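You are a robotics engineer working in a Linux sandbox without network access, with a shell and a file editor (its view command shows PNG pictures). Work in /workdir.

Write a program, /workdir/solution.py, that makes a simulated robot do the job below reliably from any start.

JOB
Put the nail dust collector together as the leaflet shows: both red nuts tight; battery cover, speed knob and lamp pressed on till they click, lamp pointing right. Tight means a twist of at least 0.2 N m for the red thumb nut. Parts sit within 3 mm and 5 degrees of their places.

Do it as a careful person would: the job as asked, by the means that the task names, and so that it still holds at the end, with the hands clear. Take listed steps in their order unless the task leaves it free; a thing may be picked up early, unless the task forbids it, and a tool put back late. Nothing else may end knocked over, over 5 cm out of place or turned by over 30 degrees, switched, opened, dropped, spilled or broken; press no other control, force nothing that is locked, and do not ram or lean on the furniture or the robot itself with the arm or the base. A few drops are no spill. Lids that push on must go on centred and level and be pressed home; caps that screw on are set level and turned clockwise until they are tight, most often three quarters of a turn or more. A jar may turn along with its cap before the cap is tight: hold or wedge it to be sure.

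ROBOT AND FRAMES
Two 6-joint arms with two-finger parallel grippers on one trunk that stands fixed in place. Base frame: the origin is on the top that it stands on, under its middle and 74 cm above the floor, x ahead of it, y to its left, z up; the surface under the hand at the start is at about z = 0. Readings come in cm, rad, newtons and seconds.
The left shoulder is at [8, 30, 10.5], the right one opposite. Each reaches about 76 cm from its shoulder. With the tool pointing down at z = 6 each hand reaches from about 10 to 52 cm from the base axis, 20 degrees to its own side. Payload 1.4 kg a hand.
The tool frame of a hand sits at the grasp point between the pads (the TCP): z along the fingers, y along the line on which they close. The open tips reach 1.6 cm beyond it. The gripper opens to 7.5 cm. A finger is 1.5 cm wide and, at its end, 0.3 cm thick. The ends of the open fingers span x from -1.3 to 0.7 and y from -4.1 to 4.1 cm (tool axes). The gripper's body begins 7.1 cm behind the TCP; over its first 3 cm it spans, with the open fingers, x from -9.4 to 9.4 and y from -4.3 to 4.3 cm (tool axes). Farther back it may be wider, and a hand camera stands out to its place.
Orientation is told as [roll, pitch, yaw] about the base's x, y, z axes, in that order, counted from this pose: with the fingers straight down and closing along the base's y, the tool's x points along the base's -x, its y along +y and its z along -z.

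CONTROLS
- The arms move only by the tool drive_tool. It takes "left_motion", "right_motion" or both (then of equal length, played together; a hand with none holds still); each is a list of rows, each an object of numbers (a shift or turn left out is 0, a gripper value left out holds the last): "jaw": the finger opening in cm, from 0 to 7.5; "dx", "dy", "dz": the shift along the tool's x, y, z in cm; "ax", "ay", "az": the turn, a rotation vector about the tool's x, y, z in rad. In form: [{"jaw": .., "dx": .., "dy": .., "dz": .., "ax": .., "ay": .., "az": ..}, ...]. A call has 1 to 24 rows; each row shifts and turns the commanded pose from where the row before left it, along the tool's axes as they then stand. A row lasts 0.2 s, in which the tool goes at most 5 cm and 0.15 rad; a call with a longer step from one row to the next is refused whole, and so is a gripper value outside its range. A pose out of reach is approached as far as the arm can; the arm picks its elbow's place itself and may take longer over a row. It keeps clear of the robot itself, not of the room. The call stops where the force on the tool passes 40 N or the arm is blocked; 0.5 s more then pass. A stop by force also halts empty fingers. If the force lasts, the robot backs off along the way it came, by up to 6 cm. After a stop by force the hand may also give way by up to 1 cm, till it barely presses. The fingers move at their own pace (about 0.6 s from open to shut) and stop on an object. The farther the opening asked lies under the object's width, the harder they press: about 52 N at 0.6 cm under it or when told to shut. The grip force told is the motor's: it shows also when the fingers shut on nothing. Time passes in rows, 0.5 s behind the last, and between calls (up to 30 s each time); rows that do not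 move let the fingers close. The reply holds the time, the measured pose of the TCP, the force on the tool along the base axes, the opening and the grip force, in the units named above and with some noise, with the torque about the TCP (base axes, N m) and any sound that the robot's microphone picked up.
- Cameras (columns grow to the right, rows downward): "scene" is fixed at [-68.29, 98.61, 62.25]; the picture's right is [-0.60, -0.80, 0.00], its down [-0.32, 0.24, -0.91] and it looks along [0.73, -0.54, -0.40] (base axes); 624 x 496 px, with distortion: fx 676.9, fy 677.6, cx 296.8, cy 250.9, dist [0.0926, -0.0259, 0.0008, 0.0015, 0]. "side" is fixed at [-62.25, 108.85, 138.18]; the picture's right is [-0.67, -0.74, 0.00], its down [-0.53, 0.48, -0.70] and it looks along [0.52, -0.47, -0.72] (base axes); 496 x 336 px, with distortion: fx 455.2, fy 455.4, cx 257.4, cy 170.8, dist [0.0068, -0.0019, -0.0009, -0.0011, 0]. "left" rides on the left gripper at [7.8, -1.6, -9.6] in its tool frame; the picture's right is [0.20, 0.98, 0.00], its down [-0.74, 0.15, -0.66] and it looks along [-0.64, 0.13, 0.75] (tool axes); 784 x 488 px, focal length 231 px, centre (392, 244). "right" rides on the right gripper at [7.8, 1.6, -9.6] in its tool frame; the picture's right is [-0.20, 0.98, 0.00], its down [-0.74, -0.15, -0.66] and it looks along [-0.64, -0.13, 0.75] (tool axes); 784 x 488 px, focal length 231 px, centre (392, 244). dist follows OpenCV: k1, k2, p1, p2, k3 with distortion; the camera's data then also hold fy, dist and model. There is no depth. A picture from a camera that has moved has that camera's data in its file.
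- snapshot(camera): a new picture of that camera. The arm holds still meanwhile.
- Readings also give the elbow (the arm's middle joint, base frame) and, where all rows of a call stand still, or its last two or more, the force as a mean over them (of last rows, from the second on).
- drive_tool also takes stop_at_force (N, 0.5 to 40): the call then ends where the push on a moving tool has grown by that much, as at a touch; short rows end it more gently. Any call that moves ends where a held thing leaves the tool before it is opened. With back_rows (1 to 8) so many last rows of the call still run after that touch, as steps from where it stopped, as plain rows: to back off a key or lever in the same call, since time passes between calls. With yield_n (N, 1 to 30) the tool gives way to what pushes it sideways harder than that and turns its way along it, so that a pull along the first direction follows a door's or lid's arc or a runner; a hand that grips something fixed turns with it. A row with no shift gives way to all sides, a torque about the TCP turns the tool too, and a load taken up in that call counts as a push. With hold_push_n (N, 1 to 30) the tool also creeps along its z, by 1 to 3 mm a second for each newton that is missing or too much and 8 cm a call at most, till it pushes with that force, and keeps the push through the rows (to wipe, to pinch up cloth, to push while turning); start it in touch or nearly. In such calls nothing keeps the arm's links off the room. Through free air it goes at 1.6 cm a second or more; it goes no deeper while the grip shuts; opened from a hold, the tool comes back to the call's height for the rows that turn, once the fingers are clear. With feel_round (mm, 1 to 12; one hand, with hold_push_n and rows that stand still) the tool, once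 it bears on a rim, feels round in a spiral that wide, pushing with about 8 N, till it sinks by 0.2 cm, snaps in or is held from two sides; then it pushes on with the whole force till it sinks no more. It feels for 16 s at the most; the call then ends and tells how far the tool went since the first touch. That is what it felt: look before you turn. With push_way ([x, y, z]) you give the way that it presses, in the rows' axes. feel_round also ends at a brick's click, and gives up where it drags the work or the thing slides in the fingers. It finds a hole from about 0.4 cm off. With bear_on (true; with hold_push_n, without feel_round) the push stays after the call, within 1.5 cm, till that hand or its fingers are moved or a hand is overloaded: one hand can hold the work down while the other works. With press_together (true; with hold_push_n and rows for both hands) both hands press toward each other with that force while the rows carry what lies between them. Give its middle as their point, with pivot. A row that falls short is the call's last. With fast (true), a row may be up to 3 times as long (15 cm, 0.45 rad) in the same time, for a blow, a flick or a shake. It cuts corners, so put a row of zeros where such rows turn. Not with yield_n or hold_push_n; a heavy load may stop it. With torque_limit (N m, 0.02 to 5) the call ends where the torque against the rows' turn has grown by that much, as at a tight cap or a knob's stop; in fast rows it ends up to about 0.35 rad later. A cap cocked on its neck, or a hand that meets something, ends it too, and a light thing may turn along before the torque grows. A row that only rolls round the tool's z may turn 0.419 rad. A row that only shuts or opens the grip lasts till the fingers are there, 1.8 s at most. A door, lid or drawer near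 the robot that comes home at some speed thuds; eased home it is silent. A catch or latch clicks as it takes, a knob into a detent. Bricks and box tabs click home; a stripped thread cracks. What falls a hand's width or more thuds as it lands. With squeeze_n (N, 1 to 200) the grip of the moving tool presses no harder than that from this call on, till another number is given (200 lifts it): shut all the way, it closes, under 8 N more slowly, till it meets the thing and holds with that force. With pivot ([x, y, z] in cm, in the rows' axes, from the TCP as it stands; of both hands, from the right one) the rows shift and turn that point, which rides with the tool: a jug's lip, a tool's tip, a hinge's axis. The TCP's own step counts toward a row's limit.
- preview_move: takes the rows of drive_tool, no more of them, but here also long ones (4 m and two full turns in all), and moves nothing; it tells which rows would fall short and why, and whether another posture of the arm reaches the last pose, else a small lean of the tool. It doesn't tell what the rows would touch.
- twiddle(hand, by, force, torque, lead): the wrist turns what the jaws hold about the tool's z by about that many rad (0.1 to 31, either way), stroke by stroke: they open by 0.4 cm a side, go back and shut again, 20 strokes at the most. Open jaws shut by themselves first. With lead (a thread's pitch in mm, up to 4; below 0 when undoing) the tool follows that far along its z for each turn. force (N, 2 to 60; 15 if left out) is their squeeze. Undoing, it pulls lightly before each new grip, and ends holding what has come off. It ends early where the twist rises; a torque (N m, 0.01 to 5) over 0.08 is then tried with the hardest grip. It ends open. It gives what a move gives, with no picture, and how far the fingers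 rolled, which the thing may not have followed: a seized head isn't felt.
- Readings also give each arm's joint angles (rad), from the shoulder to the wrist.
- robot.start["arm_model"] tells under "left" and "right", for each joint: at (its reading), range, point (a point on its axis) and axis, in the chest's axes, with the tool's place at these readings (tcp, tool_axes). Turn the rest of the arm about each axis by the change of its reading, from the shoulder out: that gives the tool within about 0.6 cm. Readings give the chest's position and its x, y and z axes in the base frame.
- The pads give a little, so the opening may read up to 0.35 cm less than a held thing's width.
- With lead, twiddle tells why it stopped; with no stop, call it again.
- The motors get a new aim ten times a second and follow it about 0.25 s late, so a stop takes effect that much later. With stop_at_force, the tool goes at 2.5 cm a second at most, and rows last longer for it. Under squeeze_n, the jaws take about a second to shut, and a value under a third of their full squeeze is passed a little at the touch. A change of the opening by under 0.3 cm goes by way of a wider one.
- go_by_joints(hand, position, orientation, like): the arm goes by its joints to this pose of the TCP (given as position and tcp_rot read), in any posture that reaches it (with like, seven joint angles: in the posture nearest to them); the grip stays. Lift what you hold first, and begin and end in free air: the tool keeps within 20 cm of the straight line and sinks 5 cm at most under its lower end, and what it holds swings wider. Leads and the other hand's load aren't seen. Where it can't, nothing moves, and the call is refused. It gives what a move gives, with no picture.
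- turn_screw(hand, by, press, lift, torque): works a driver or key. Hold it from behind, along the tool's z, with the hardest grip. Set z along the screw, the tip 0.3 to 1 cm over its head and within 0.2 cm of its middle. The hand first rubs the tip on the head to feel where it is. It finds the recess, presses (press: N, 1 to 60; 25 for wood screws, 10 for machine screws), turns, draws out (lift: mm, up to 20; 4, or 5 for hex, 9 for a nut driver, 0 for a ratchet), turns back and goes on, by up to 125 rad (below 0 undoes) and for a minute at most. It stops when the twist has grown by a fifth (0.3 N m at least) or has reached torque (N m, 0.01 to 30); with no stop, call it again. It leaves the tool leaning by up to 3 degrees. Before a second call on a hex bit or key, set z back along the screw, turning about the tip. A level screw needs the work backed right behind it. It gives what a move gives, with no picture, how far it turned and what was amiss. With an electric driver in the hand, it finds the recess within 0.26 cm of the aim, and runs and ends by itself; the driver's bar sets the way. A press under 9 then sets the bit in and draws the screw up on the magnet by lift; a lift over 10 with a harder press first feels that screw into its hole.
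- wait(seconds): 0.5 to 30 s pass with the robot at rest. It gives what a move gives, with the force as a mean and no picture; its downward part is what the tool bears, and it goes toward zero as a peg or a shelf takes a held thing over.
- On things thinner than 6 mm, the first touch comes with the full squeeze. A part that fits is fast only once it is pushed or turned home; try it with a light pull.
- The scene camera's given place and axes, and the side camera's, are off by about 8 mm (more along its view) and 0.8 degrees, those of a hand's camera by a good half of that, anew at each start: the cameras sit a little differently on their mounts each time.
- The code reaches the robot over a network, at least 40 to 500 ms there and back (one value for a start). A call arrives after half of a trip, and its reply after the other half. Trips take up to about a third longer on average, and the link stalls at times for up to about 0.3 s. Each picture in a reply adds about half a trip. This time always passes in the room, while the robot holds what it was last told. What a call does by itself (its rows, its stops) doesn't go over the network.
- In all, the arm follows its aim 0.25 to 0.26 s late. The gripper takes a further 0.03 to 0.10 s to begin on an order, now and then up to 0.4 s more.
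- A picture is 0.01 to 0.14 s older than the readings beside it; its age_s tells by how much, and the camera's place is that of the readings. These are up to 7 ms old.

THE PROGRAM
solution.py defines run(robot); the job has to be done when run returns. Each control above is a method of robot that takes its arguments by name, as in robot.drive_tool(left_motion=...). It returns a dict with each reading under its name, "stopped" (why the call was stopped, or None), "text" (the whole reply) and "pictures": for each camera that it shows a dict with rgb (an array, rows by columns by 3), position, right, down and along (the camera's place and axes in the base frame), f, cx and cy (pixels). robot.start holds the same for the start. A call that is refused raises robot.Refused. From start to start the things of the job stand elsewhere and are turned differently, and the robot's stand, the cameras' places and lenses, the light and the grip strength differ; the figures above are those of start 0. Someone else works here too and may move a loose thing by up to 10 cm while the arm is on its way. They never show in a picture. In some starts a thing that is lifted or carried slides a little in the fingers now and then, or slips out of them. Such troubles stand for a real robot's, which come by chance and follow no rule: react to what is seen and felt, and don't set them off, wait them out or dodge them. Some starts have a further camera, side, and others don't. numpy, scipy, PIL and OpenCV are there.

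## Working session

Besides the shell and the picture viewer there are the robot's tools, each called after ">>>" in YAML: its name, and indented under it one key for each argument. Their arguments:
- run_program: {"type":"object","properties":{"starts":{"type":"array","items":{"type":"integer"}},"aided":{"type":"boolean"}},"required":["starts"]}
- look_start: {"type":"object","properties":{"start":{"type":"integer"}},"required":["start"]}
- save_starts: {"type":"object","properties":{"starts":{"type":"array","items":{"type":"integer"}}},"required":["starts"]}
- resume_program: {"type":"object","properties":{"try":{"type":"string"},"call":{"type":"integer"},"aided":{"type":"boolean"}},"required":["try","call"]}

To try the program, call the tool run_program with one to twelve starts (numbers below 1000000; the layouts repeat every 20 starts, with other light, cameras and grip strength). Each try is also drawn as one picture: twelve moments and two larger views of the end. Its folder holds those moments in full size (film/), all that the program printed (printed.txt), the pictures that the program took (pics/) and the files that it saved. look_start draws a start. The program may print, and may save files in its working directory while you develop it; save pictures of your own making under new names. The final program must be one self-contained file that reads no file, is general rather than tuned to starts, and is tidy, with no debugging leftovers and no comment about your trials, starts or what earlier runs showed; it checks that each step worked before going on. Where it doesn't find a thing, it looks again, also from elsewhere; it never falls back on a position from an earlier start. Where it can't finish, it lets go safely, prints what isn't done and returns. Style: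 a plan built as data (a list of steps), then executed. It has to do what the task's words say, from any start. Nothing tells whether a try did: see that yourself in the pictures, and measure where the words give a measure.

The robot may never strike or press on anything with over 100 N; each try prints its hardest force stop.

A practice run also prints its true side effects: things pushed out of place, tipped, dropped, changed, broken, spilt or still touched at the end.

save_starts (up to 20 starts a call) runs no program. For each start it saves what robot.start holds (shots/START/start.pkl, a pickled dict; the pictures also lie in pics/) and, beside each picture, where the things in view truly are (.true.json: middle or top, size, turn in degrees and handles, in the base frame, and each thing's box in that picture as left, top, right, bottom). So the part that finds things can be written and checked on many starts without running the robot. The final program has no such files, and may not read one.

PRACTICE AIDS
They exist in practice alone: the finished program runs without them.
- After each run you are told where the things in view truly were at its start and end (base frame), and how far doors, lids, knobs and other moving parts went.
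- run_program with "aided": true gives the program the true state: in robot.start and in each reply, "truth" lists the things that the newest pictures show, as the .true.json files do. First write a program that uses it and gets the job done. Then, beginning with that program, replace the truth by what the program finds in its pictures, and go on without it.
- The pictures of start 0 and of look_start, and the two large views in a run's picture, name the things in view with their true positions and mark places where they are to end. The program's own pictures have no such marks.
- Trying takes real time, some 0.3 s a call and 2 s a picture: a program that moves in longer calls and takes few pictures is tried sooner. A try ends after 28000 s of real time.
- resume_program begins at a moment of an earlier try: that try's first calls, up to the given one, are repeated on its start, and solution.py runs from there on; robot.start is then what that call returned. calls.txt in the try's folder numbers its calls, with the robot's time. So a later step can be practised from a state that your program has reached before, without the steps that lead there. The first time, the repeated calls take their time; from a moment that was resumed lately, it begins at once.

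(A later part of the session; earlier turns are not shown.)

```bash
cd /workdir && ls && cat build.py && wc -l src/*.py && grep -n "stance" src/*.py | head -20 && awk 'length>130{print FILENAME": "FNR": "length}' src/*.py
```

```text
_all.py
_st.py
all7.sh
build.py
cl.py
cmdlog.pkl
crop.py
dev.py
dev_rec.py
e1.py
e2.py
e3.py
e4.py
e5.py
e6.py
ed.py
errs.pkl
f1.py
f2.py
final.py
fitd.py
ins.sh
jr.py
jr2.py
jr3.py
jr4.py
lk.py
mont.py
off.py
old
p.sh
pics
runs
seated.pkl
seated30.pkl
shots
solution.py
src
src_bak29
src_bak30
src_bak31
src_bak33
st.py
start0
t1.py
t10.py
t11.py
t12.py
t13.py
t14.py
t15.py
t16.py
t17.py
t18.py
t19.py
t2.py
t20.py
t21.py
t22.py
t23.py
t24.py
t25.py
t26.py
t27.py
t28.py
t29.py
t3.py
t30.py
t31.py
t32.py
t33.py
t34.py
t35.py
t36.py
t37.py
t38.py
t39.py
t4.py
t40.py
t41.py
t42.py
t43.py
t44.py
t45.py
t46.py
t47.py
t48.py
t49.py
t5.py
t50.py
t6.py
t7.py
t8.py
t9.py
tr.sh
v
x1.py
x10.py
x11.py
x12.py
x13.py
x14.py
x15.py
x2.py
x3.py
x4.py
x5.py
x6.py
x7.py
x8.py
x9.py
x_survey.py
xl.py
import glob,re,sys
src='\n\n\n'.join(open(f).read().strip('\n') for f in sorted(glob.glob('/workdir/src/*.py')))+'\n'
src=''.join(l for l in src.splitlines(True) if not re.match(r'\s*(DEV\(|self\.last = )',l))
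open(sys.argv[1],'w').write(src);compile(src,'s','exec')
   98 src/a_geometry.py
   63 src/b_kinematics.py
  215 src/c_shapes.py
  166 src/d_arm.py
  205 src/e_vision.py
  209 src/f_scene.py
   78 src/g_finder.py
   92 src/h_parts.py
  206 src/i_planner.py
   99 src/j_driver.py
  401 src/k_job.py
   56 src/l_plan.py
 1888 total
src/c_shapes.py:97:    def distance(self, points, limit):
src/c_shapes.py:98:        """A lower bound on each point's distance from the shape, up to the limit."""
src/e_vision.py:201:                          if a.distance < 0.7 * b.distance])
src/f_scene.py:26:        if isinstance(self.carrier, Arm):
src/f_scene.py:99:        if isinstance(thing.carrier, Thing):
src/f_scene.py:174:        margin = 0.3 if isinstance(thing.carrier, Thing) else -0.05 if self.surprise(view, thing, steady) > 1 else 0.1
src/g_finder.py:52:    def candidates(self, shape, stance, period):
src/g_finder.py:53:        """Yields (score, pose) for a shape that rests in this stance, best first."""
src/g_finder.py:55:        index = shape.facing(apply(inv(stance), [[0, 0, 1000]])[0])
src/g_finder.py:56:        index = index[abs(shape.tangents[index] @ stance[Z, :3]) < 0.5]
src/g_finder.py:58:        heights = [np.round(apply(stance, points)[:, Z] * 2) / 2 for points in (shape.points[index], shape.spots)]
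src/g_finder.py:64:        for yaw in np.arange(0, period + 1e-6, 0.7 / norm(apply(stance, shape.points)[:, :2]).max()):
src/g_finder.py:65:            pose = turn(Z, yaw) @ stance
src/g_finder.py:75:            yield best[cell], shift(*self.grid[cell]) @ turn(Z, best_yaw[cell]) @ stance
src/h_parts.py:45:        return min(solid.distance(apply(inv(poses @ at), above).reshape(-1, 3), 1).min(initial=1) for solid, at in hand_solids(gap))
src/h_parts.py:50:        if PALM.distance(apply(inv(pose), shape.points), 1).min() < 0.4:
src/i_planner.py:5:SMALL = 2.5  # A leaning hand's camera tells the distance of a part under this radius poorly.
src/i_planner.py:21:        """Distance from each point to the mast and the known things, up to the limit."""
src/i_planner.py:23:        gaps = MAST.distance(flat, limit)
src/i_planner.py:25:            gaps = np.minimum(gaps, thing.shape.distance(apply(inv(thing.pose), flat), limit))
src/h_parts.py: 45: 132
src/h_parts.py: 57: 132
src/i_planner.py: 60: 131
src/i_planner.py: 115: 138
src/i_planner.py: 135: 137
src/k_job.py: 126: 133
src/k_job.py: 213: 131
```

```bash
cd /workdir && cat src/g_finder.py && cat src/k_job.py src/l_plan.py && cat ed.py
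```

```text
# ---------------------------------------------------------------- finding things

WALL = 72
TABLE = ((1, -85), (WALL + 2, 75))


class Chart:
    """Pictures laid over one another on level planes, where a thing's outline and colour can be sought."""

    CELL = 0.4

    def __init__(self, views, bodies, area=TABLE):
        self.views = [(view, inv(view.camera)) for view in views]
        self.bodies, self.layers, self.shares = bodies, {}, {}
        self.grid = np.stack(np.meshgrid(*[np.arange(*ends, self.CELL) for ends in zip(*area)], [0], indexing="ij"),
                             -1)[:, :, 0].astype(np.float32)

    def share(self, z):
        """How much each picture counts at each cell, by how well it shows it."""
        level = 3 * (z // 3) + 2.9
        if level not in self.shares:
            coarse = cv2.resize(self.grid, None, fx=0.25, fy=0.25) + [0, 0, level]
            weights = []
            for view, into in self.views:
                points = apply(into, coarse.reshape(-1, 3))
                sharpness = max(inv(into)[Z, 3] - level, 0) / np.maximum(norm(points), 25) ** 3
                weights.append((sharpness * ~view.hides(points, self.bodies)).reshape(coarse.shape[:2]))
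            self.shares[level] = np.float32(weights / (np.sum(weights, 0) + 4e-5))
        return self.shares[level]

    def layer(self, z, colour=None):
        """Edge directions at this height, or the likeness to a colour."""
        if (z, colour) not in self.layers:
            total = np.zeros(self.grid.shape[:2] + (1 if colour else 2,), np.float32)
            for (view, into), share in zip(self.views, self.share(z)):
                pixels = view.project(cv2.transform(self.grid, (into @ shift(z=z))[:3]))
                found = (likeness(colour, sample(view.rgb, pixels), view.table_tone)[..., None] if colour
                         else edge_field(sample(view.tones(), pixels), 0.8, 0.04))
                total += found * cv2.resize(share, total.shape[1::-1])[..., None]
            self.layers[z, colour] = total
        return self.layers[z, colour]

    def stamp(self, images, points, weights):
        """Weighted mean of the images, each read at its point's offset from every cell."""
        total = np.zeros(self.grid.shape[:2], np.float32)
        for image, cells, weight in zip(images, np.round(points[:, :2] / self.CELL).astype(int), weights / sum(weights)):
            source, target = (tuple(slice(max(s * c, 0), max(n + min(s * c, 0), 0)) for c, n in zip(cells, total.shape))
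                              for s in (1, -1))
            total[target] += np.float32(weight) * image[source]
        return total

    def candidates(self, shape, stance, period):
        """Yields (score, pose) for a shape that rests in this stance, best first."""
        random = np.random.default_rng(0)
        index = shape.facing(apply(inv(stance), [[0, 0, 1000]])[0])
        index = index[abs(shape.tangents[index] @ stance[Z, :3]) < 0.5]
        index = random.choice(index, 100, p=shape.weights[index] / shape.weights[index].sum())
        heights = [np.round(apply(stance, points)[:, Z] * 2) / 2 for points in (shape.points[index], shape.spots)]
        bearings = np.arange(12) * np.pi / 6
        edges = {z: np.maximum(np.tensordot(np.float32([np.cos(bearings), np.sin(bearings)]), self.layer(z), (0, 2)), 0)
                 for z in set(heights[0])}
        tints = [self.layer(z, shape.colour)[..., 0] for z in heights[1]]
        best, best_yaw = np.zeros((2,) + self.grid.shape[:2])
        for yaw in np.arange(0, period + 1e-6, 0.7 / norm(apply(stance, shape.points)[:, :2]).max()):
            pose = turn(Z, yaw) @ stance
            dx, dy, _ = pose[:3, :3] @ shape.tangents[index].T
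            ways = np.round(np.arctan2(-dy, dx) * 12 / np.pi).astype(int) % 12
            score = self.stamp([edges[z][way] for z, way in zip(heights[0], ways)], apply(pose, shape.points[index]),
                               np.ones(len(index)))
            score *= self.stamp(tints, apply(pose, shape.spots), np.ones(len(tints)))
            best_yaw[score > best] = yaw
            best = np.maximum(best, score)
        while best.max() > 0.03:
            cell = np.unravel_index(best.argmax(), best.shape)
            yield best[cell], shift(*self.grid[cell]) @ turn(Z, best_yaw[cell]) @ stance
            best[norm(self.grid - self.grid[cell]) < 2] = 0




# ---------------------------------------------------------------- the job

SURVEY = ([(0, 30, 29, 0.3, 0, 0), (-1.1, 22, 25, 0.19, 0, 0)]
          + [(swing, 20, 30.5, 0.41, -0.55, 1.57) for swing in (-1.3, -0.65, 0, 0.65, 1.3)]
          + [(1.1, 22, 25, 0.19, 0, 0)]
          + [(swing, 34, 31, 0.42, 0.55, -1.57) for swing in (1.4, 0.8, 0.2, -0.4, -1.0)])
LOOKOUTS = np.array([posture(swing, reach, 27, 0.32, -0.35 * spin, spin)
                     for swing, reach, spin in lattice(np.linspace(-1.75, 1.75, 11), (16, 26, 36), (-1.5, 0, 1.5))])
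MAX_LEAD = np.array([0.55, 0.55, 1.5 * DEG])
LIGHT_SQUEEZE, FULL_SQUEEZE = 20, 200
PUSHES = (7, 11, 16, 22)
SNUG, TIGHT, VERY_TIGHT = 0.15, 0.31, 0.44
SEATED, GRIPPED = spread(0.12, [1, 1, 1.5]), spread([0.12, 0.03, 0.09], 1.2)
MAX_TURNS, MAX_PECKS = 10, 30


class Missing(Trouble):
    """A thing is not where it should be."""

    def __init__(self, thing):
        super().__init__("the %s is not where it should be" % thing.name)
        self.thing = thing


class Job:
    """The skills that the plan's steps are made of."""

    def __init__(self, robot):
        self.arms = [Arm(hand, robot.start) for hand in SIDES]
        self.housing, self.leaflet = Thing("housing", housing_shape()), Thing("leaflet", leaflet_shape())
        self.parts = {part.name: part for part in make_parts()}
        self.scene = Scene(self.arms, [self.housing, self.leaflet, *self.parts.values()])
        self.planner, self.driver = Planner(self.scene), Driver(robot, self.arms)
        self.pressed = set()

    # Looking

    def survey(self):
        self.driver.move({arm: posture(arm.aim[0], 34, 29, 0.35, *arm.aim[4:]) for arm in self.arms})
        views = []
        for stop in SURVEY:
            self.driver.move({arm: posture(*stop) for arm in self.arms}, still=1)
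            views += [self.driver.picture(arm) for arm in self.arms]
        for arm in self.arms:
            calibrate_mount([view for view in views if view.arm is arm])
        self.scene.calibrate(views)
        for things in ([self.housing], [self.leaflet], self.parts.values()):
            self.find(things, views)
        self.planner.footholds += [thing.pose[Y, 3] for thing in self.scene.known()]
        self.driver.move({arm: arm.parked for arm in self.arms})

    def find(self, things, views, area=TABLE):
        """Places each thing where it fits the pictures best: on the table, where it was last, or on its seat."""
        aside = [other for other in self.scene.things if other in things or other.carrier in things]
        chart = Chart(views, [(other.shape, other.pose) for other in self.scene.known(aside)], area)
        for thing in things:
            thing.found, rated = False, []
            flat = FLAT + (thing is self.leaflet) * spread([2, 0, 0], 0)
            free = (pose for _, pose in chart.candidates(thing.shape, np.eye(4), thing.period)
                    if self.planner.room_at(apply(pose, thing.shape.spots), self.scene.carried(thing)).min() > 0)
            guesses = [(pose, flat, None) for pose in itertools.islice(free, 3)]
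            if thing.carrier is self.housing:
                guesses += [(thing.pose, LOOSE, self.housing), (self.nearest_seat(thing), SEATED, self.housing)]
            for guess in guesses:
                self.scene.put(thing, *guess)
                rated.append(self.scene.rate(thing, views) * (1.1 if guess[1] is SEATED else 1))
            if guesses:
                self.scene.put(thing, *guesses[np.argmax(rated)])
            thing.found = max(rated, default=0) > 0.3
            DEV(self, thing, "FOUND", np.array(rated), thing.found and thing.pose[:3, 3])
        for view in views:
            self.scene.observe(view, self.scene.known())

    def look(self, arm, *wanted):
        """Takes a picture in which the wanted things have to show unless something hides them."""
        view = self.driver.picture(arm)
        missing = self.scene.observe(view, self.scene.known([self.leaflet, *self.scene.carried(self.scene.other(arm))]))
        arm.nudge, arm.nudged_at = view.nudge, view.joints
        for thing in wanted:
            if thing in missing:
                raise Missing(thing)
        return view

    def look_over(self, points, count, but=()):
        """Pictures from the lookouts of the empty hands that together show these points best."""
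        bodies = [(thing.shape, thing.pose) for thing in self.scene.known(but)]
        stops = [(arm, joints) for arm in self.arms if not self.scene.carried(arm)
                 for joints in LOOKOUTS[self.planner.room(arm, LOOKOUTS, MAX_JAW) > 2]]
        shown = np.array([self.driver.outlook(*stop).shows(points, bodies) for stop in stops])
        chosen = []
        for _ in range(count):
            chosen.append(shown.sum(1).argmax())
            shown *= np.where(shown[chosen[-1]] > 0, 0.4, 1)
            shown[chosen[-1]] = 0
        views = []
        for arm, joints in (stops[k] for k in sorted(set(chosen))):
            self.travel(arm, joints)
            views.append(self.look(arm))
        return views

    def search(self, thing):
        """Looks for a thing from new places: round where it was last, and then all over the table."""
        areas = [(TABLE, 14)]
        if thing.found:
            areas.insert(0, (thing.pose[:2, 3] + np.array([[-1], [1]]) * (13 + thing.shape.radius), 4))
        for area, count in areas:
            self.find([thing], self.look_over(lattice(*np.linspace(*area, 3 * count).T, [1]), count, [thing]), area)
            if thing.found:
                return
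        raise Trouble("the %s is nowhere to be seen" % thing.name)

    def nearest_seat(self, part):
        seats = self.housing.pose @ part.seat @ part.twins
        return seats[norm(to_twist(inv(seats) @ part.pose)[:, 3:]).argmin()]

    def judge(self, part):
        """Decides whether a part sits on its seat; if so, it is from then on a landmark of the housing."""
        seat = self.nearest_seat(part)
        x, y, *_, yaw = to_twist(inv(seat) @ part.pose)
        rise = apply(part.pose - seat, part.shape.outline)[:, Z].max()
        part.seated = np.hypot(x, y) < 0.7 and -1 < rise < part.home + 0.17 and (abs(yaw) < 4 * DEG or part.period == ROUND)
        DEV(self, part, "JUDGE", off(self, part) / _U, round(rise, 2), part.seated)
        if part.seated:
            self.scene.put(part, seat @ turn(Z, yaw), spread([0.07, 0.07, 0.03 + 0.5 * (rise > 0.4)], [0.2, 0.2, 0.6]), self.housing)

    def clicked(self, part):
        """Whether the last sound from the part's catch was that of its taking."""
        sounds = [sound for sound, at in self.driver.clicks
                  if part is min(self.pressed, key=lambda other: norm((self.housing.pose @ other.seat)[:3, 3] - at))]
        return sounds[-1:] == ["snap"]

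    # Moving

    def travel(self, arm, joints, short=0):
        """Moves an arm to a posture, or to so many cm short of it, with the other arm out of the way."""
        if joints is not arm.parked:
            self.park(self.scene.other(arm))
        postures, paces = self.planner.route(arm, joints)
        far = norm(arm.motor_pose(postures)[:, :3, 3] - arm.motor_pose(joints)[:3, 3]) >= short
        if far[1:].any():
            end = np.flatnonzero(far)[-1] + 1
            self.driver.move({arm: postures[:end]}, pace=paces[:end])

    def park(self, arm):
        if norm(arm.joints - arm.parked) > 0.05:
            self.travel(arm, arm.parked)

    def jaws(self, arm, opening, **options):
        self.driver.call("drive_tool", **{arm.hand + "_motion": [{"jaw": float(opening)}]}, **options)

    # Handling

    @staticmethod
    def holds(arm, part):
        return arm.squeeze > 8 and part.grip.width - 0.5 < arm.gap < 1.1 * part.grip.width + 0.3

    def check_grip(self, arm, part):
        if not self.holds(arm, part):
            raise Missing(part)

    def reach(self, arm, part, grip, roll=0.0):
        """Brings the open fingers round a part."""
        part.grip = grip
        self.travel(arm, arm.joints_for(grip.ways(arm, part.pose, roll)[1]), short=8)
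        self.jaws(arm, grip.opening(WIDE))
        self.look(arm)
        self.travel(arm, arm.joints_for(grip.ways(arm, part.pose, roll)[1]))
        self.scene.unsettle(part, FLAT / 50)
        self.look(arm, part)
        self.driver.glide(arm, raised(part.pose @ grip.rolled(roll), 0.1))
        self.look(arm)
        self.driver.settle(arm, part.pose @ grip.rolled(roll), 0.12, 4)

    def pick(self, arm, part, grip, roll):
        """Lifts a part; in a hand that leans sideways it may stay level or lean along."""
        self.reach(arm, part, grip, roll)
        self.jaws(arm, 0, squeeze_n=FULL_SQUEEZE)
        halfway = grip.rolled(roll / 2) @ inv(grip.pose)
        doubt = (1 + 18 * abs(roll)) * carried_over(GRIPPED, grip.pose @ PADS) + np.outer(*[to_twist(halfway)] * 2)
        held = inv(arm.pose) @ part.pose @ halfway
        self.scene.put(part, arm.pose @ shift(y=-(held @ grip.pose @ PADS)[Y, 3]) @ held, doubt, arm)
        self.driver.glide(arm, arm.eased(raised(arm.pose, 2)))
        self.check_grip(arm, part)
        self.look(arm, part)

    def let_go(self, arm, part):
        self.driver.follow({arm: arm.joints})
        self.jaws(arm, max(part.grip.opening(NARROW), min(arm.gap + NARROW, MAX_JAW)))
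        self.driver.glide(arm, arm.eased(part.pose @ part.grip.standoff @ inv(part.pose) @ arm.pose))

    def set_down(self, arm, part, pose):
        self.travel(arm, arm.joints_for(raised(pose, HOVER) @ inv(part.local)))
        self.look(arm)
        self.driver.follow({arm: self.driver.line(arm, raised(pose, -0.35) @ inv(part.local))}, pace=0.1)
        self.scene.put(part, pose, FLAT / 2)
        self.let_go(arm, part)
        self.look(arm, part)

    def put_aside(self, arm, part):
        self.set_down(arm, part, self.planner.resting_place(arm, part, [(0, arm, part.grip)]))

    def fetch(self, part):
        """Gets the part into a hand that can mount it, if need be by way of the table; returns its place in the housing."""
        for thing in (self.housing, part):
            if not thing.found:
                self.search(thing)
        mountings = self.planner.mountings(part, self.housing.pose @ part.seat)
        detour, roll = mountings[0][0] + DETOUR, 0
        for _ in range(3):
            if part.carrier not in self.arms:
                _, arm, grip, roll = self.planner.picking(part, part.pose, [(min(cost, detour), *how) for cost, *how in mountings])
                if arm is None:
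                    raise Trouble("the %s or its seat is out of reach" % part.name)
                DEV(self, part, "PICK", arm.hand, round(grip.tilt / DEG), round(roll / DEG), grip.width)
                self.pick(arm, part, grip, roll)
            arm, part.grip = part.carrier, replace(part.grip, pose=inv(part.local))
            cost, pose = self.planner.placing(arm, part, self.housing.pose @ part.seat @ part.twins, part.grip)
            if cost < detour + 1.5 and abs(part.local[Y, Z]) < 0.1 and abs(roll) < 0.15:
                return inv(self.housing.pose) @ pose
            DEV(self, part, "RELAY", cost, detour)
            self.set_down(arm, part, self.planner.resting_place(arm, part, mountings))
        raise Trouble("no grip on the %s suits its seat" % part.name)

    def insert(self, arm, part, place):
        """Lowers the part into its place, trying the likeliest spot left whenever it lands on a rim; tells whether it is in."""
        spots = lattice(*[np.linspace(-0.4, 0.4, 21)] * 2) - 0.04 * (place @ inv(part.local))[:2, X]
        chances = (1 + (norm(spots - spots.mean(0)) / 0.18) ** 2) ** -2
        lead, lag, lift, pecks = np.zeros(3), 0.1, [], 0

        def at(level):
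            x, y, yaw = np.r_[spots[chances.argmax()], 0] + lead
            return arm.joints_for(self.housing.pose @ shift(x, y, level - lag) @ place @ turn(Z, yaw) @ inv(part.local))

        def offset():
            pose = inv(self.housing.pose) @ part.pose
            return np.r_[(pose - place)[:3, 3], to_twist(inv(place) @ pose)[5]]

        self.scene.unsettle(self.housing, FLAT / 100)
        for short in (8, 0):
            self.travel(arm, at(part.travel + HOVER), short)
            self.check_grip(arm, part)
            self.scene.unsettle(part, part.looseness / 100)
            self.look(arm, self.housing, part)
        for _ in range(2 * MAX_PECKS):
            before, spot = offset()[Z], spots[chances.argmax()]
            engaged = before < part.travel - 0.4
            level = before - (0.5 if engaged else 0.38)
            self.driver.follow({arm: lift + [at(level)]}, pace=0.1)
            self.check_grip(arm, part)
            blocked, lift = before - 0.12 < offset()[Z] < part.travel + 0.4, []
            if blocked and pecks % 4 == 0:
                self.scene.unsettle(part, part.looseness / 100)
                self.look(arm)
            x, y, height, yaw = offset()
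            DEV(self, part, "ins", offset() / [1, 1, 1, DEG], spot, lead / [1, 1, DEG], round(lag, 2), blocked)
            if blocked and height < part.home - max(0.14 - 0.02 * pecks, 0):
                return True
            if blocked and pecks == MAX_PECKS:
                return engaged and height < 2 * part.home
            if height > part.travel + 0.4:
                lag = np.clip(lag + 0.7 * (height - level), -0.5, 0.8)
            if blocked or not engaged:
                lead = np.clip(lead + 0.55 * (np.r_[spot, 0] - [x, y, yaw]), -MAX_LEAD, MAX_LEAD)
            if blocked:
                for tried, weight in (((x, y), 0.8), (spot, 0.25)):
                    chances *= 1 - weight * np.exp(-(norm(spots - tried) / (0.07 + 0.003 * pecks)) ** 2)
                lift, pecks = [at(height + 0.65)], pecks + 1
        return False

    def mount(self, part):
        """Fetches the part and puts it in; if it does not go in, it is laid down to be gripped anew."""
        place = self.fetch(part)
        if not self.insert(part.carrier, part, place):
            self.put_aside(part.carrier, part)
            raise Trouble("the %s does not go in" % part.name)
        return part.carrier

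    def regrip(self, part):
        _, arm, grip, _ = self.planner.picking(part, part.pose, [(0, arm, grip) for arm in self.arms for grip in part.grips])
        if arm is None:
            raise Trouble("the %s is out of reach" % part.name)
        self.reach(arm, part, grip)
        self.jaws(arm, 0, squeeze_n=FULL_SQUEEZE)
        self.check_grip(arm, part)
        return arm

    def release(self, arm, part):
        """Lets go of a mounted part and checks that it sits."""
        seat = self.nearest_seat(part)
        self.scene.put(part, raised(seat, max(min((part.pose - seat)[Z, 3], part.home - 0.28), 0)), SEATED, self.housing)
        self.let_go(arm, part)
        self.look(arm, self.housing, part)
        self.judge(part)
        if not part.seated:
            raise Missing(part)

    def screw(self, arm, way):
        """Makes a stroke, step by step while the nut resists and else with a light grip; tells whether it is tight."""
        torques = [0]
        for k, joints in enumerate(way):
            self.driver.follow({arm: joints})
            torques.append(arm.torque[Z])
            if torques[-1] > VERY_TIGHT or min(torques[-4:]) > TIGHT:
                return True
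            if torques[-1] < SNUG:
                self.driver.follow({arm: way[k:]}, jaw=0, squeeze_n=LIGHT_SQUEEZE)
                break
        return False

    def recover(self, trouble):
        """Frees the hands of what they do not hold properly, and finds out where a missing thing is."""
        lost = [trouble.thing] if isinstance(trouble, Missing) else []
        for arm in self.arms:
            for part in self.scene.carried(arm):
                self.jaws(arm, 0, squeeze_n=FULL_SQUEEZE)
                if not self.holds(arm, part):
                    self.scene.put(part, part.pose, LOOSE, self.housing)
                    lost = [part]
            if not self.scene.carried(arm) and arm.squeeze > 3:
                self.jaws(arm, min(arm.gap + NARROW, MAX_JAW))
        for thing in lost:
            if thing.carrier in self.arms:
                self.scene.unsettle(thing, 6 * LOOSE)
                self.look(thing.carrier)
            else:
                self.search(thing)
                if thing is not self.housing:
                    self.judge(thing)

    def withdraw(self):
        """Puts down what the hands still hold and parks them."""
        for arm in self.arms:
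            for part in self.scene.carried(arm):
                self.put_aside(arm, part)
            self.park(arm)

    # The kinds of step

    def place(self, part):
        if not part.seated:
            self.release(self.mount(part), part)

    def press_on(self, part):
        self.pressed.add(part)
        if part.seated and self.clicked(part):
            return
        arm = self.regrip(part) if part.seated else self.mount(part)
        for force in PUSHES:
            if not self.clicked(part):
                lever = (inv(arm.pose) @ part.pose)[:3, 3]
                self.driver.follow({arm: arm.joints + windup(arm.joints, lever, force)}, pace=0.2)
                DEV(self, part, "push", force)
        self.release(arm, part)
        if not self.clicked(part):
            raise Trouble("the %s has not clicked" % part.name)

    def tighten(self, part):
        """Turns a nut down stroke by stroke till it is tight."""
        def tools(angles, level):
            return self.housing.pose @ part.seat @ shift(z=level) @ turn(Z, angles) @ grip.pose

        self.place(part)
        arm, angles = max(((arm, self.planner.stroke(arm, part, self.housing.pose @ part.seat)) for arm in self.arms),
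                          key=lambda option: len(option[1]))
        if len(angles) < 4:
            raise Trouble("there is no room to turn the %s" % part.name)
        DEV(self, part, "stroke", arm.hand, angles[[0, -1]] / DEG)
        grip = part.grip = part.grips[0]
        now = angles.mean()
        self.travel(arm, arm.joints_for(grip.standoff @ tools(now, 0.8)))
        self.jaws(arm, grip.opening(WIDE))
        self.look(arm, self.housing, part)
        self.driver.glide(arm, tools(now, 0.3))
        for stroke in range(int(MAX_TURNS * 2 * np.pi / np.ptp(angles))):
            self.jaws(arm, grip.opening(NARROW))
            self.driver.move({arm: arm.joints_for(tools(np.linspace(now, angles[0], 12), 0.25))})
            if stroke % 3 == 0:
                self.scene.unsettle(part, spread([0.02, 0.02, 0.15], 1))
                self.look(arm)
            self.driver.settle(arm, tools(angles[0], 0.25), 0.17)
            self.jaws(arm, 0, squeeze_n=FULL_SQUEEZE)
            self.check_grip(arm, part)
            if self.screw(arm, arm.joints_for(tools(angles[1:], 0.1))):
                self.scene.put(part, self.housing.pose @ part.seat, SEATED, self.housing)
                return self.release(arm, part)
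            now = angles[-1]
            DEV(self, part, "stroke", stroke, arm.torque, arm.squeeze)
        raise Trouble("the %s does not get tight" % part.name)

    def inspect(self, *parts):
        """Makes sure that these parts are still on, putting back what has come off."""
        for part in parts:
            (self.press_on if part in self.pressed else self.place)(part)
        views = self.look_over(np.vstack([apply(part.pose, part.shape.spots) for part in parts]), 3, parts)
        for part in parts:
            DEV(self, part, "rate", self.scene.rate(part, views))
            self.judge(part)
            if not part.seated or self.scene.rate(part, views) < 0.15:
                raise Missing(part)


# ---------------------------------------------------------------- the plan

ATTEMPTS = 8
MISHAPS = (Trouble, ValueError, LookupError, ArithmeticError, cv2.error)
PLAN = [
    (Job.survey,),
    (Job.place, "fan"),
    (Job.place, "first nut"),
    (Job.tighten, "first nut"),
    (Job.place, "second nut"),
    (Job.tighten, "second nut"),
    (Job.place, "filter"),
    (Job.place, "grille"),
    (Job.place, "battery"),
    (Job.press_on, "battery cover"),
    (Job.press_on, "speed knob"),
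    (Job.place, "wrist rest"),
    (Job.press_on, "lamp"),
    (Job.place, "brush"),
    (Job.inspect, "grille", "battery cover", "speed knob", "wrist rest", "lamp", "brush"),
    (Job.withdraw,),
]


def describe(step):
    return ("%s %s" % (step[0].__name__.replace("_", " "), ", ".join(step[1:]))).strip()


def perform(job, step):
    """Does a step, recovering from trouble and trying again; tells whether it worked."""
    skill, *names = step
    trouble = None
    for _ in range(ATTEMPTS):
        try:
            if trouble:
                job.recover(trouble)
            skill(job, *(job.parts[name] for name in names))
            return True
        except MISHAPS as error:
            print("%s: %s" % (describe(step), error))
            trouble = error
    return False


def run(robot):
    job = Job(robot)
    for number, step in enumerate(PLAN):
        if not perform(job, step):
            with suppress(*MISHAPS):
                job.recover(None)
            perform(job, PLAN[-1])
            print("Not done:", "; ".join(map(describe, PLAN[number:])))
            return
    print("The dust collector is put together.")
def sub(f,a,b):
    import glob
    f=glob.glob(f'/workdir/src/{f}_*.py')[0] if len(f)==1 else f
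    s=open(f).read();assert s.count(a)==1,(f,a,s.count(a));open(f,'w').write(s.replace(a,b))
def cut(f,a,b,new):
    import glob
    f=glob.glob(f'/workdir/src/{f}_*.py')[0] if len(f)==1 else f
    s=open(f).read();i=s.index(a);j=s.index(b,i+1) if b else len(s);open(f,'w').write(s[:i]+new+s[j:])
```

```bash
cd /workdir && sed -n '40,60p' src/h_parts.py && echo ---- && sed -n '56,62p;112,117p;132,137p' src/i_planner.py
```

```text
    """The grips with the tips at this height, closing at these angles from y, that keep the hand off the shape.

    Gripping `back` from the middle brings the near end of a long part into the camera's view.
    """
    def clearance(poses, gap):
        return min(solid.distance(apply(inv(poses @ at), above).reshape(-1, 3), 1).min(initial=1) for solid, at in hand_solids(gap))

    grips, above = [], shape.points[shape.points[:, Z] > height + 4]
    for tilt, way in lattice(TILTS, np.radians(degrees)):
        pose = turn(Z, way) @ shift(-back, 0, height + 0.63 * abs(np.sin(tilt))) @ turn(Y, -tilt) @ DOWN @ shift(0.15, 0, -TIP)
        if PALM.distance(apply(inv(pose), shape.points), 1).min() < 0.4:
            continue
        ahead, up = 0, shape.points[:, Z].max() - height + HOVER
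        if len(above):
            ahead, up = (-3.3, 5) if np.cos(way) > 0.6 else (3.3, 2.5)
        for girth in width + np.arange(4):
            grip = Grip(pose, shift(ahead * np.cos(way), ahead * np.sin(way), up), width, girth)
            if clearance(pose, width) > 0.12 and clearance(np.linspace(pose, grip.standoff @ pose, 6), grip.opening(NARROW)) > 0.75:
                grips.append(grip)
                break
    return grips
----
        def room(joints):
            gaps = np.full(joints.shape[:-1], -np.inf)
            possible = arm.leeway(joints) > min(0.01, arm.leeway(ends).min() - 1e-3)
            if possible.any():
                gaps[possible] = np.concatenate([self.room(arm, some, arm.gap, loads=loads) for some in batches(joints[possible])])
            return gaps

        rolls = ROLLS[:1] if isinstance(part.carrier, Thing) else ROLLS
        for toll, arm, grip in options:
            tolls = toll + grip.toll + 12 * abs(rolls)
            cost, (t, r) = self.best_way(arm, part, grip.ways(arm, pose @ part.twins[:, None], rolls), grip.opening(WIDE), tolls, best[0])
            if cost < best[0]:
                best = cost, arm, replace(grip, pose=part.twins[t] @ grip.pose), rolls[r]
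                  for toll, other, grip in mountings[:5]]
        best = np.inf, None
        for k in np.argsort(costs + np.min(onward, 0).clip(0, 20))[:30]:
            cost = costs[k] + self.placing(arm, part, poses[[k]], part.grip)[0] + min(self.picking(part, poses[k], mountings[:5])[0], 20)
            if cost < best[0]:
                best = cost, poses[k]
```

```bash
cd /workdir && cat src/f_scene.py && sed -n 1,30p src/a_geometry.py && cat dev_rec.py | head -60
```

```text
# ---------------------------------------------------------------- what is known of the scene

NUDGE = spread(0.08, 0.2)
FLAT = spread([0.5, 0.5, 0.01], [0.02, 0.02, 3])
LOOSE = spread(0.3, 4)
SLIDING, SINKING = spread([0.12, 0.025, 0.12], [1, 5, 1]), spread([0, 0, 0.45], 0)
PADS = shift(z=TIP - 0.4)
RECOGNISED = 0.5
ROUND = 15 * DEG


class Thing:
    """A rigid thing; its pose is kept relative to what carries it (the table, an arm or the housing)."""

    def __init__(self, name, shape, period=2 * np.pi):
        self.name, self.shape, self.period = name, shape, period
        self.carrier, self.local, self.found = None, None, False

    @property
    def pose(self):
        return self.local if self.carrier is None else self.carrier.pose @ self.local

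    @property
    def looseness(self):
        """Covariance of the twist by which it may move unawares on what carries it."""
        if isinstance(self.carrier, Arm):
            return carried_over(SLIDING, inv(self.local) @ PADS) + SINKING
        return FLAT if self.carrier is None else LOOSE

    def discernible(self, doubt):
        """This covariance without the turn about its own axis if the thing is round."""
        scale = np.r_[np.ones(5), 1 if self.period > ROUND else 0.05]
        return doubt * np.outer(scale, scale)


def carried_over(doubt, pose):
    """The covariance of a twist about this pose, told in the frame in which the pose is given."""
    return adjoint(pose) @ doubt @ adjoint(pose).T


def misfit(thing, pose):
    """Covariance of a sighting's error that comes from a shape being slightly unlike the real thing."""
    depth = np.r_[inv(pose)[:3, 3] * 0.07 / norm(thing.shape.outline[:, :2]).max(), 0, 0, 0]
    return spread(0.02, 0.08 + 1 / thing.shape.radius) + np.outer(depth, depth)


class Scene:
    """Joint estimate (a Kalman filter) of the arms' errors and the poses of all things."""

    def __init__(self, arms, things):
        self.arms, self.things = arms, things
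        doubts = [np.diag(ERROR_DEVIATIONS ** 2)] * len(arms) + [np.eye(6)] * len(things)
        ends = np.cumsum([len(doubt) for doubt in doubts])
        self.slots = {owner: slice(end - len(doubt), end) for owner, doubt, end in zip(arms + things, doubts, ends)}
        self.doubt = block_diag(*doubts)
        for arm in arms:
            self.anchor(arm)

    def anchor(self, arm):
        """Uses that the readings place the fingers within millimetres in the middle of the arm's range."""
        read = arm.foot @ shift(33.7, 0, 1.5) @ DOWN
        joints, info = solve(arm.foot, read), inv(spread(0.35, 90))
        change, self.doubt, _ = self.weigh(self.tool_slopes(arm, joints, 0), 0, info,
                                           info @ to_twist(inv(arm.model(joints, 0)) @ read))
        self.correct(change)

    def other(self, arm):
        return self.arms[1 - self.arms.index(arm)]

    def known(self, but=()):
        return [thing for thing in self.things if thing.found and thing not in but]

    def carried(self, carrier):
        return [thing for thing in self.known() if thing.carrier is carrier]

    def put(self, thing, pose, doubt, carrier=None):
        """Starts the estimate of a thing afresh at this pose in the base frame."""
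        thing.carrier, thing.local = carrier, pose if carrier is None else inv(carrier.pose) @ pose
        thing.found, slot = True, self.slots[thing]
        self.doubt[slot] = self.doubt[:, slot] = 0
        self.unsettle(thing, doubt)

    def unsettle(self, thing, doubt):
        self.doubt[self.slots[thing], self.slots[thing]] += thing.discernible(doubt)

    def tool_slopes(self, arm, joints, play):
        """How the tool's twist in this posture depends on the estimate."""
        slopes = np.zeros((6, len(self.doubt)))
        varied = arm.model(joints, play, arm.errors + 1e-6 * np.eye(len(arm.errors)))
        slopes[:, self.slots[arm]] = to_twist(inv(arm.model(joints, play)) @ varied).T / 1e-6
        return slopes

    def expect(self, view, thing):
        """A thing's pose before the camera, and how its twist depends on the estimate and on the view's nudge."""
        slopes = np.zeros((6, len(self.doubt)))
        slopes[:, self.slots[thing]] = np.eye(6)
        if thing.carrier is view.arm:
            return inv(view.arm.mount) @ thing.local, slopes, np.zeros((6, 6))
        if isinstance(thing.carrier, Thing):
            slopes[:, self.slots[thing.carrier]] = adjoint(inv(thing.local))
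        from_tool = inv(view.tool) @ thing.pose
        by_nudge = -adjoint(inv(from_tool))
        return inv(view.arm.mount) @ from_tool, slopes + by_nudge @ self.tool_slopes(view.arm, view.joints, view.play), by_nudge

    def correct(self, change):
        for arm in self.arms:
            arm.errors = arm.errors + change[self.slots[arm]]
        for thing in self.known():
            thing.local = thing.local @ from_twist(change[self.slots[thing]])

    def weigh(self, slopes, noise, info, pull):
        """Kalman step: the change of the estimate, its new doubt, and the weighted surprise."""
        shared = self.doubt @ slopes.T
        damping = inv(np.eye(len(info)) + info @ (slopes @ shared + noise))
        doubt = self.doubt - shared @ damping @ info @ shared.T
        return shared @ damping @ pull, (doubt + doubt.T) / 2, damping @ pull

    def calibrate(self, views):
        """Tunes the arms' errors till the rays to features that two pictures share meet."""
        pairs = list(shared_features(views))
        noise, total = block_diag(*[NUDGE] * len(views)), np.zeros(len(self.doubt))
        for tolerance in np.geomspace(0.08, 0.003, 12):
            cameras = [view.camera for view in views]
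            to_base = [adjoint(view.tool) for view in views]
            info, pull = np.zeros_like(noise), np.zeros(len(noise))
            for i, j, first, second in pairs:
                a, b = first @ cameras[i][:3, :3].T, second @ cameras[j][:3, :3].T
                start, end = cameras[i][:3, 3], cameras[j][:3, 3]
                normal = np.cross(a, b)
                by_a, by_b = np.cross(a, np.cross(b, end - start)), np.cross(b, np.cross(end - start, a))
                scale = np.sqrt(norm(by_a) ** 2 + norm(by_b) ** 2 + 1)
                miss = normal @ (end - start) / scale
                rows = np.c_[np.c_[-normal, by_a - np.cross(start, normal)] @ to_base[i],
                             np.c_[normal, by_b + np.cross(end, normal)] @ to_base[j]] / scale[:, None]
                weights = min(1, 30 / len(a)) / tolerance ** 2 / (1 + (miss / tolerance) ** 2) ** 2
                index = np.r_[6 * i:6 * i + 6, 6 * j:6 * j + 6]
                info[np.ix_(index, index)] += rows.T @ (rows * weights[:, None])
                pull[index] -= rows.T @ (weights * miss)
            slopes = np.vstack([self.tool_slopes(view.arm, view.joints, view.play) for view in views])
            pull += info @ (slopes @ total + np.concatenate([view.nudge for view in views]))
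            change, doubt, surprise = self.weigh(slopes, noise, info, pull)
            self.correct(change - total)
            total = change
            for view, nudge in zip(views, (noise @ surprise).reshape(-1, 6)):
                view.nudge = nudge
        self.doubt = doubt

    def predict(self, view, thing):
        """A thing's pose before the camera and the covariance of its twist."""
        pose, slopes, by_nudge = self.expect(view, thing)
        return pose, slopes @ self.doubt @ slopes.T + by_nudge @ NUDGE @ by_nudge.T

    def sight(self, view, thing, more_doubt=0):
        pose, doubt = self.predict(view, thing)
        bodies = [(other.shape, other.pose) for other in self.known([thing])]
        return view.sight(thing.shape, pose, doubt + more_doubt, lambda points: view.hides(points, bodies))

    def surprise(self, view, thing, sighting, more_doubt=0):
        """How far a sighting lies from what was expected; 1 stands for five standard deviations."""
        pose, doubt = self.predict(view, thing)
        damping = inv(np.eye(6) + sighting.info @ (doubt + more_doubt + misfit(thing, pose)))
        return sighting.twist @ damping @ sighting.info @ sighting.twist / 25

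    def recognise(self, view, thing):
        """Sights a thing where it should be or else close by, in which case it is taken to have moved."""
        steady = self.sight(view, thing)
        enough = 0.85 if thing.carrier is view.arm else 0.7
        if steady is None or steady.match > enough and self.surprise(view, thing, steady) < 1:
            return steady
        jump = thing.discernible(thing.looseness)
        moved = self.sight(view, thing, jump)
        if moved is None or moved.match <= RECOGNISED:
            return steady
        margin = 0.3 if isinstance(thing.carrier, Thing) else -0.05 if self.surprise(view, thing, steady) > 1 else 0.1
        if thing.carrier is view.arm:
            margin += 0.35 * self.surprise(view, thing, moved, jump)
        if moved.match < steady.match + margin:
            return steady
        self.unsettle(thing, jump * (self.surprise(view, thing, moved) > 1))
        return moved

    def rate(self, thing, views):
        """How well a thing's edges and colour fit in the pictures that show it best."""
        bodies = [(other.shape, other.pose) for other in self.known([thing])]

        def showing(view):
            points = apply(inv(view.camera) @ thing.pose, thing.shape.points[::len(thing.shape.points) // 25])
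            return np.mean(~view.hides(points, bodies)) ** 2 / norm(points).mean()

        sightings = [self.sight(view, thing) for view in sorted(views, key=showing)[-4:]]
        return np.mean([s.match * s.tint for s in sightings if s] or 0)

    def observe(self, view, things):
        """Updates the estimate from a picture; returns those of the things that should show but do not."""
        view.nudge = np.zeros(6)
        sightings = {thing: self.recognise(view, thing) for thing in things}
        self.last = sightings
        seen = {thing: s for thing, s in sightings.items() if s and s.match > RECOGNISED}
        if seen:
            poses, slopes, by_nudge = zip(*(self.expect(view, thing) for thing in seen))
            slopes, by_nudge = np.vstack(slopes), np.vstack(by_nudge)
            noise = by_nudge @ NUDGE @ by_nudge.T + block_diag(*map(misfit, seen, poses))
            change, self.doubt, surprise = self.weigh(slopes, noise, block_diag(*[s.info for s in seen.values()]),
                                                      np.concatenate([s.pull for s in seen.values()]))
            self.correct(change)
            view.nudge = NUDGE @ by_nudge.T @ surprise
        return [thing for thing, s in sightings.items() if s and thing not in seen and s.length > 15 * thing.shape.radius]


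"""Puts the nail dust collector together with two arms and their hand cameras.

The hand cameras survey the table, which also calibrates the arms. Each part is then
fetched, lined up with its place by eye, seated by feel and checked in a new picture.
Lengths are in cm and angles in rad; a pose is a 4 x 4 matrix, a twist is (shift, turn).
"""
import itertools
import re
from contextlib import suppress
from copy import copy
from dataclasses import dataclass, replace

import cv2
import numpy as np
from scipy.linalg import block_diag
from scipy.sparse import csr_matrix
from scipy.sparse.csgraph import dijkstra
from scipy.spatial import ConvexHull, KDTree
from scipy.spatial.transform import Rotation

DEG = np.pi / 180
X, Y, Z = 0, 1, 2


class Trouble(Exception):
    """Something did not work as intended."""


# ---------------------------------------------------------------- geometry



import pickle as _pk, time as _tm, traceback as _tb, os as _os, sys as _sys, types as _ty
cv2.setNumThreads(1)
np.set_printoptions(precision=2,suppress=True,linewidth=220,floatmode='fixed',sign=' ')
_U=np.array([1,1,1,DEG,DEG,DEG])
class _P(_pk.Pickler):
    def persistent_id(s,o):
        if isinstance(o,Rec): return 'robot'
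        if isinstance(o,(type,_ty.FunctionType)) and o.__module__==Rec.__module__ and globals().get(o.__name__) is o: return o.__name__
class _L(_pk.Unpickler):
    def persistent_load(s,k): return s.robot if k=='robot' else globals()[k]
def save_state(job,name):
    with open(name+'.pkl','wb') as f: _P(f).dump(job)
    print('STATE',name,'call',job.driver.robot.n)
def load_state(path,robot):
    l=_L(open(path,'rb'));l.robot=robot;job=l.load()
    for t in job.scene.things: t.__dict__.setdefault('found',t.local is not None);t.__dict__.setdefault('seated',t.carrier is job.housing)
    job.__dict__.setdefault('pressed',set());job.driver.__dict__.setdefault('clicks',[])
    for a in job.arms: a.note(robot.start)
    if not robot.start.get('pictures') or len(robot.start['pictures'])<2: robot.start=dict(robot.start,pictures=_pk.load(open('/workdir/shots/0/start.pkl','rb'))['pictures'])
    for p in make_parts():
        q=job.parts[p.name];q.__dict__={**p.__dict__,**{k:v for k,v in q.__dict__.items() if k in('local','carrier','grip','seated','found')}}
    for a in job.arms: a.__dict__.setdefault('parked',posture(SIDES[a.hand]*.9,22,27,.2,0,0))
    job.housing.shape=housing_shape();job.planner.__dict__.setdefault('footholds',[-36,42])
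    for a in job.arms: a.__dict__.setdefault('blocked',np.zeros((0,6)))
    return job
class Rec:
    """dev wrapper: records calls"""
    def __init__(s,robot): s._r=robot; s.start=robot.start; s.Refused=robot.Refused; s.n=0; s.truth=None; s.f=open('log.pkl','wb'); _pk.dump(s.start,s.f)
    def __getattr__(s,name):
        if name.startswith('_'): raise AttributeError(name)
        def f(**k):
            s.n+=1
            try: o=getattr(s._r,name)(**k)
            except s.Refused as e: _pk.dump((name,k,str(e)),s.f); print('REFUSED',e); raise
            _pk.dump((name,k,o if s.n<42 else {a:b for a,b in o.items() if a!='pictures'}),s.f);s.f.flush();s.truth=o.get('truth') or s.truth
            if name!='snapshot':
                h=k.get('hand') or ('left' if 'left_motion' in k else 'right')
                std=('_position:','_tcp_rot:','_force:','_ft_torque:','_finger_gap:','_joint angles:','_elbow:','chest ','joints allow')
                extra=[l for l in o['text'].split('\n') if not l.startswith('t:') and not any(x in l for x in std)]
                print(f"  #{s.n} t{o['t']} {h[0]}",np.array(o[h+'_position']),'F',o[h+'_force'],o[h+'_ft_torque'],'g',o[h+'_finger_gap'],o[h+'_gripper_force'],{a:b for a,b in k.items() if 'motion' not in a} or '',o['stopped'] or '',extra or '')
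            return o
        return f
_look=Job.look
def _dev_look(s,arm,*a,**k):
    before={t:t.pose for t in s.scene.known()}
    pic=s.driver.picture
    keep=[]
    s.driver.picture=lambda arm:(keep.append(pic(arm)),keep[-1])[1]
    err=None
    try: r=_look(s,arm,*a,**k)
    except Trouble as e: err=e
    finally: del s.driver.picture
    n=s.driver.robot.n;v=keep[-1]
    print(f' look #{n}','nudge',v.nudge/_U,'|'.join(f" {t.name.split()[-1]} {x.match:.2f}/{x.tint:.2f}/{x.length:.0f}"+(str(to_twist(inv(before[t])@t.pose)/_U) if t in before and t.local is not None and (t.carrier is arm or norm((before[t]-t.pose)[:3,3])>.05) else '') for t,x in s.scene.last.items() if x))
    with open('looks.pkl','ab') as f: _pk.dump(dict(n=n,f=v.focal,balls=v.balls,hand=arm.hand,camera=v.camera,tool=v.tool,joints=v.joints,play=v.play,gap=arm.gap,poses={t.name:t.pose for t in s.scene.known()},held=[t.name for t in s.scene.known() if t.carrier is arm],jpg=cv2.imencode('.png',v.rgb[:,:,::-1])[1],truth=s.driver.robot.truth),f)
    if err: raise err
    return r
Job.look=_dev_look
```

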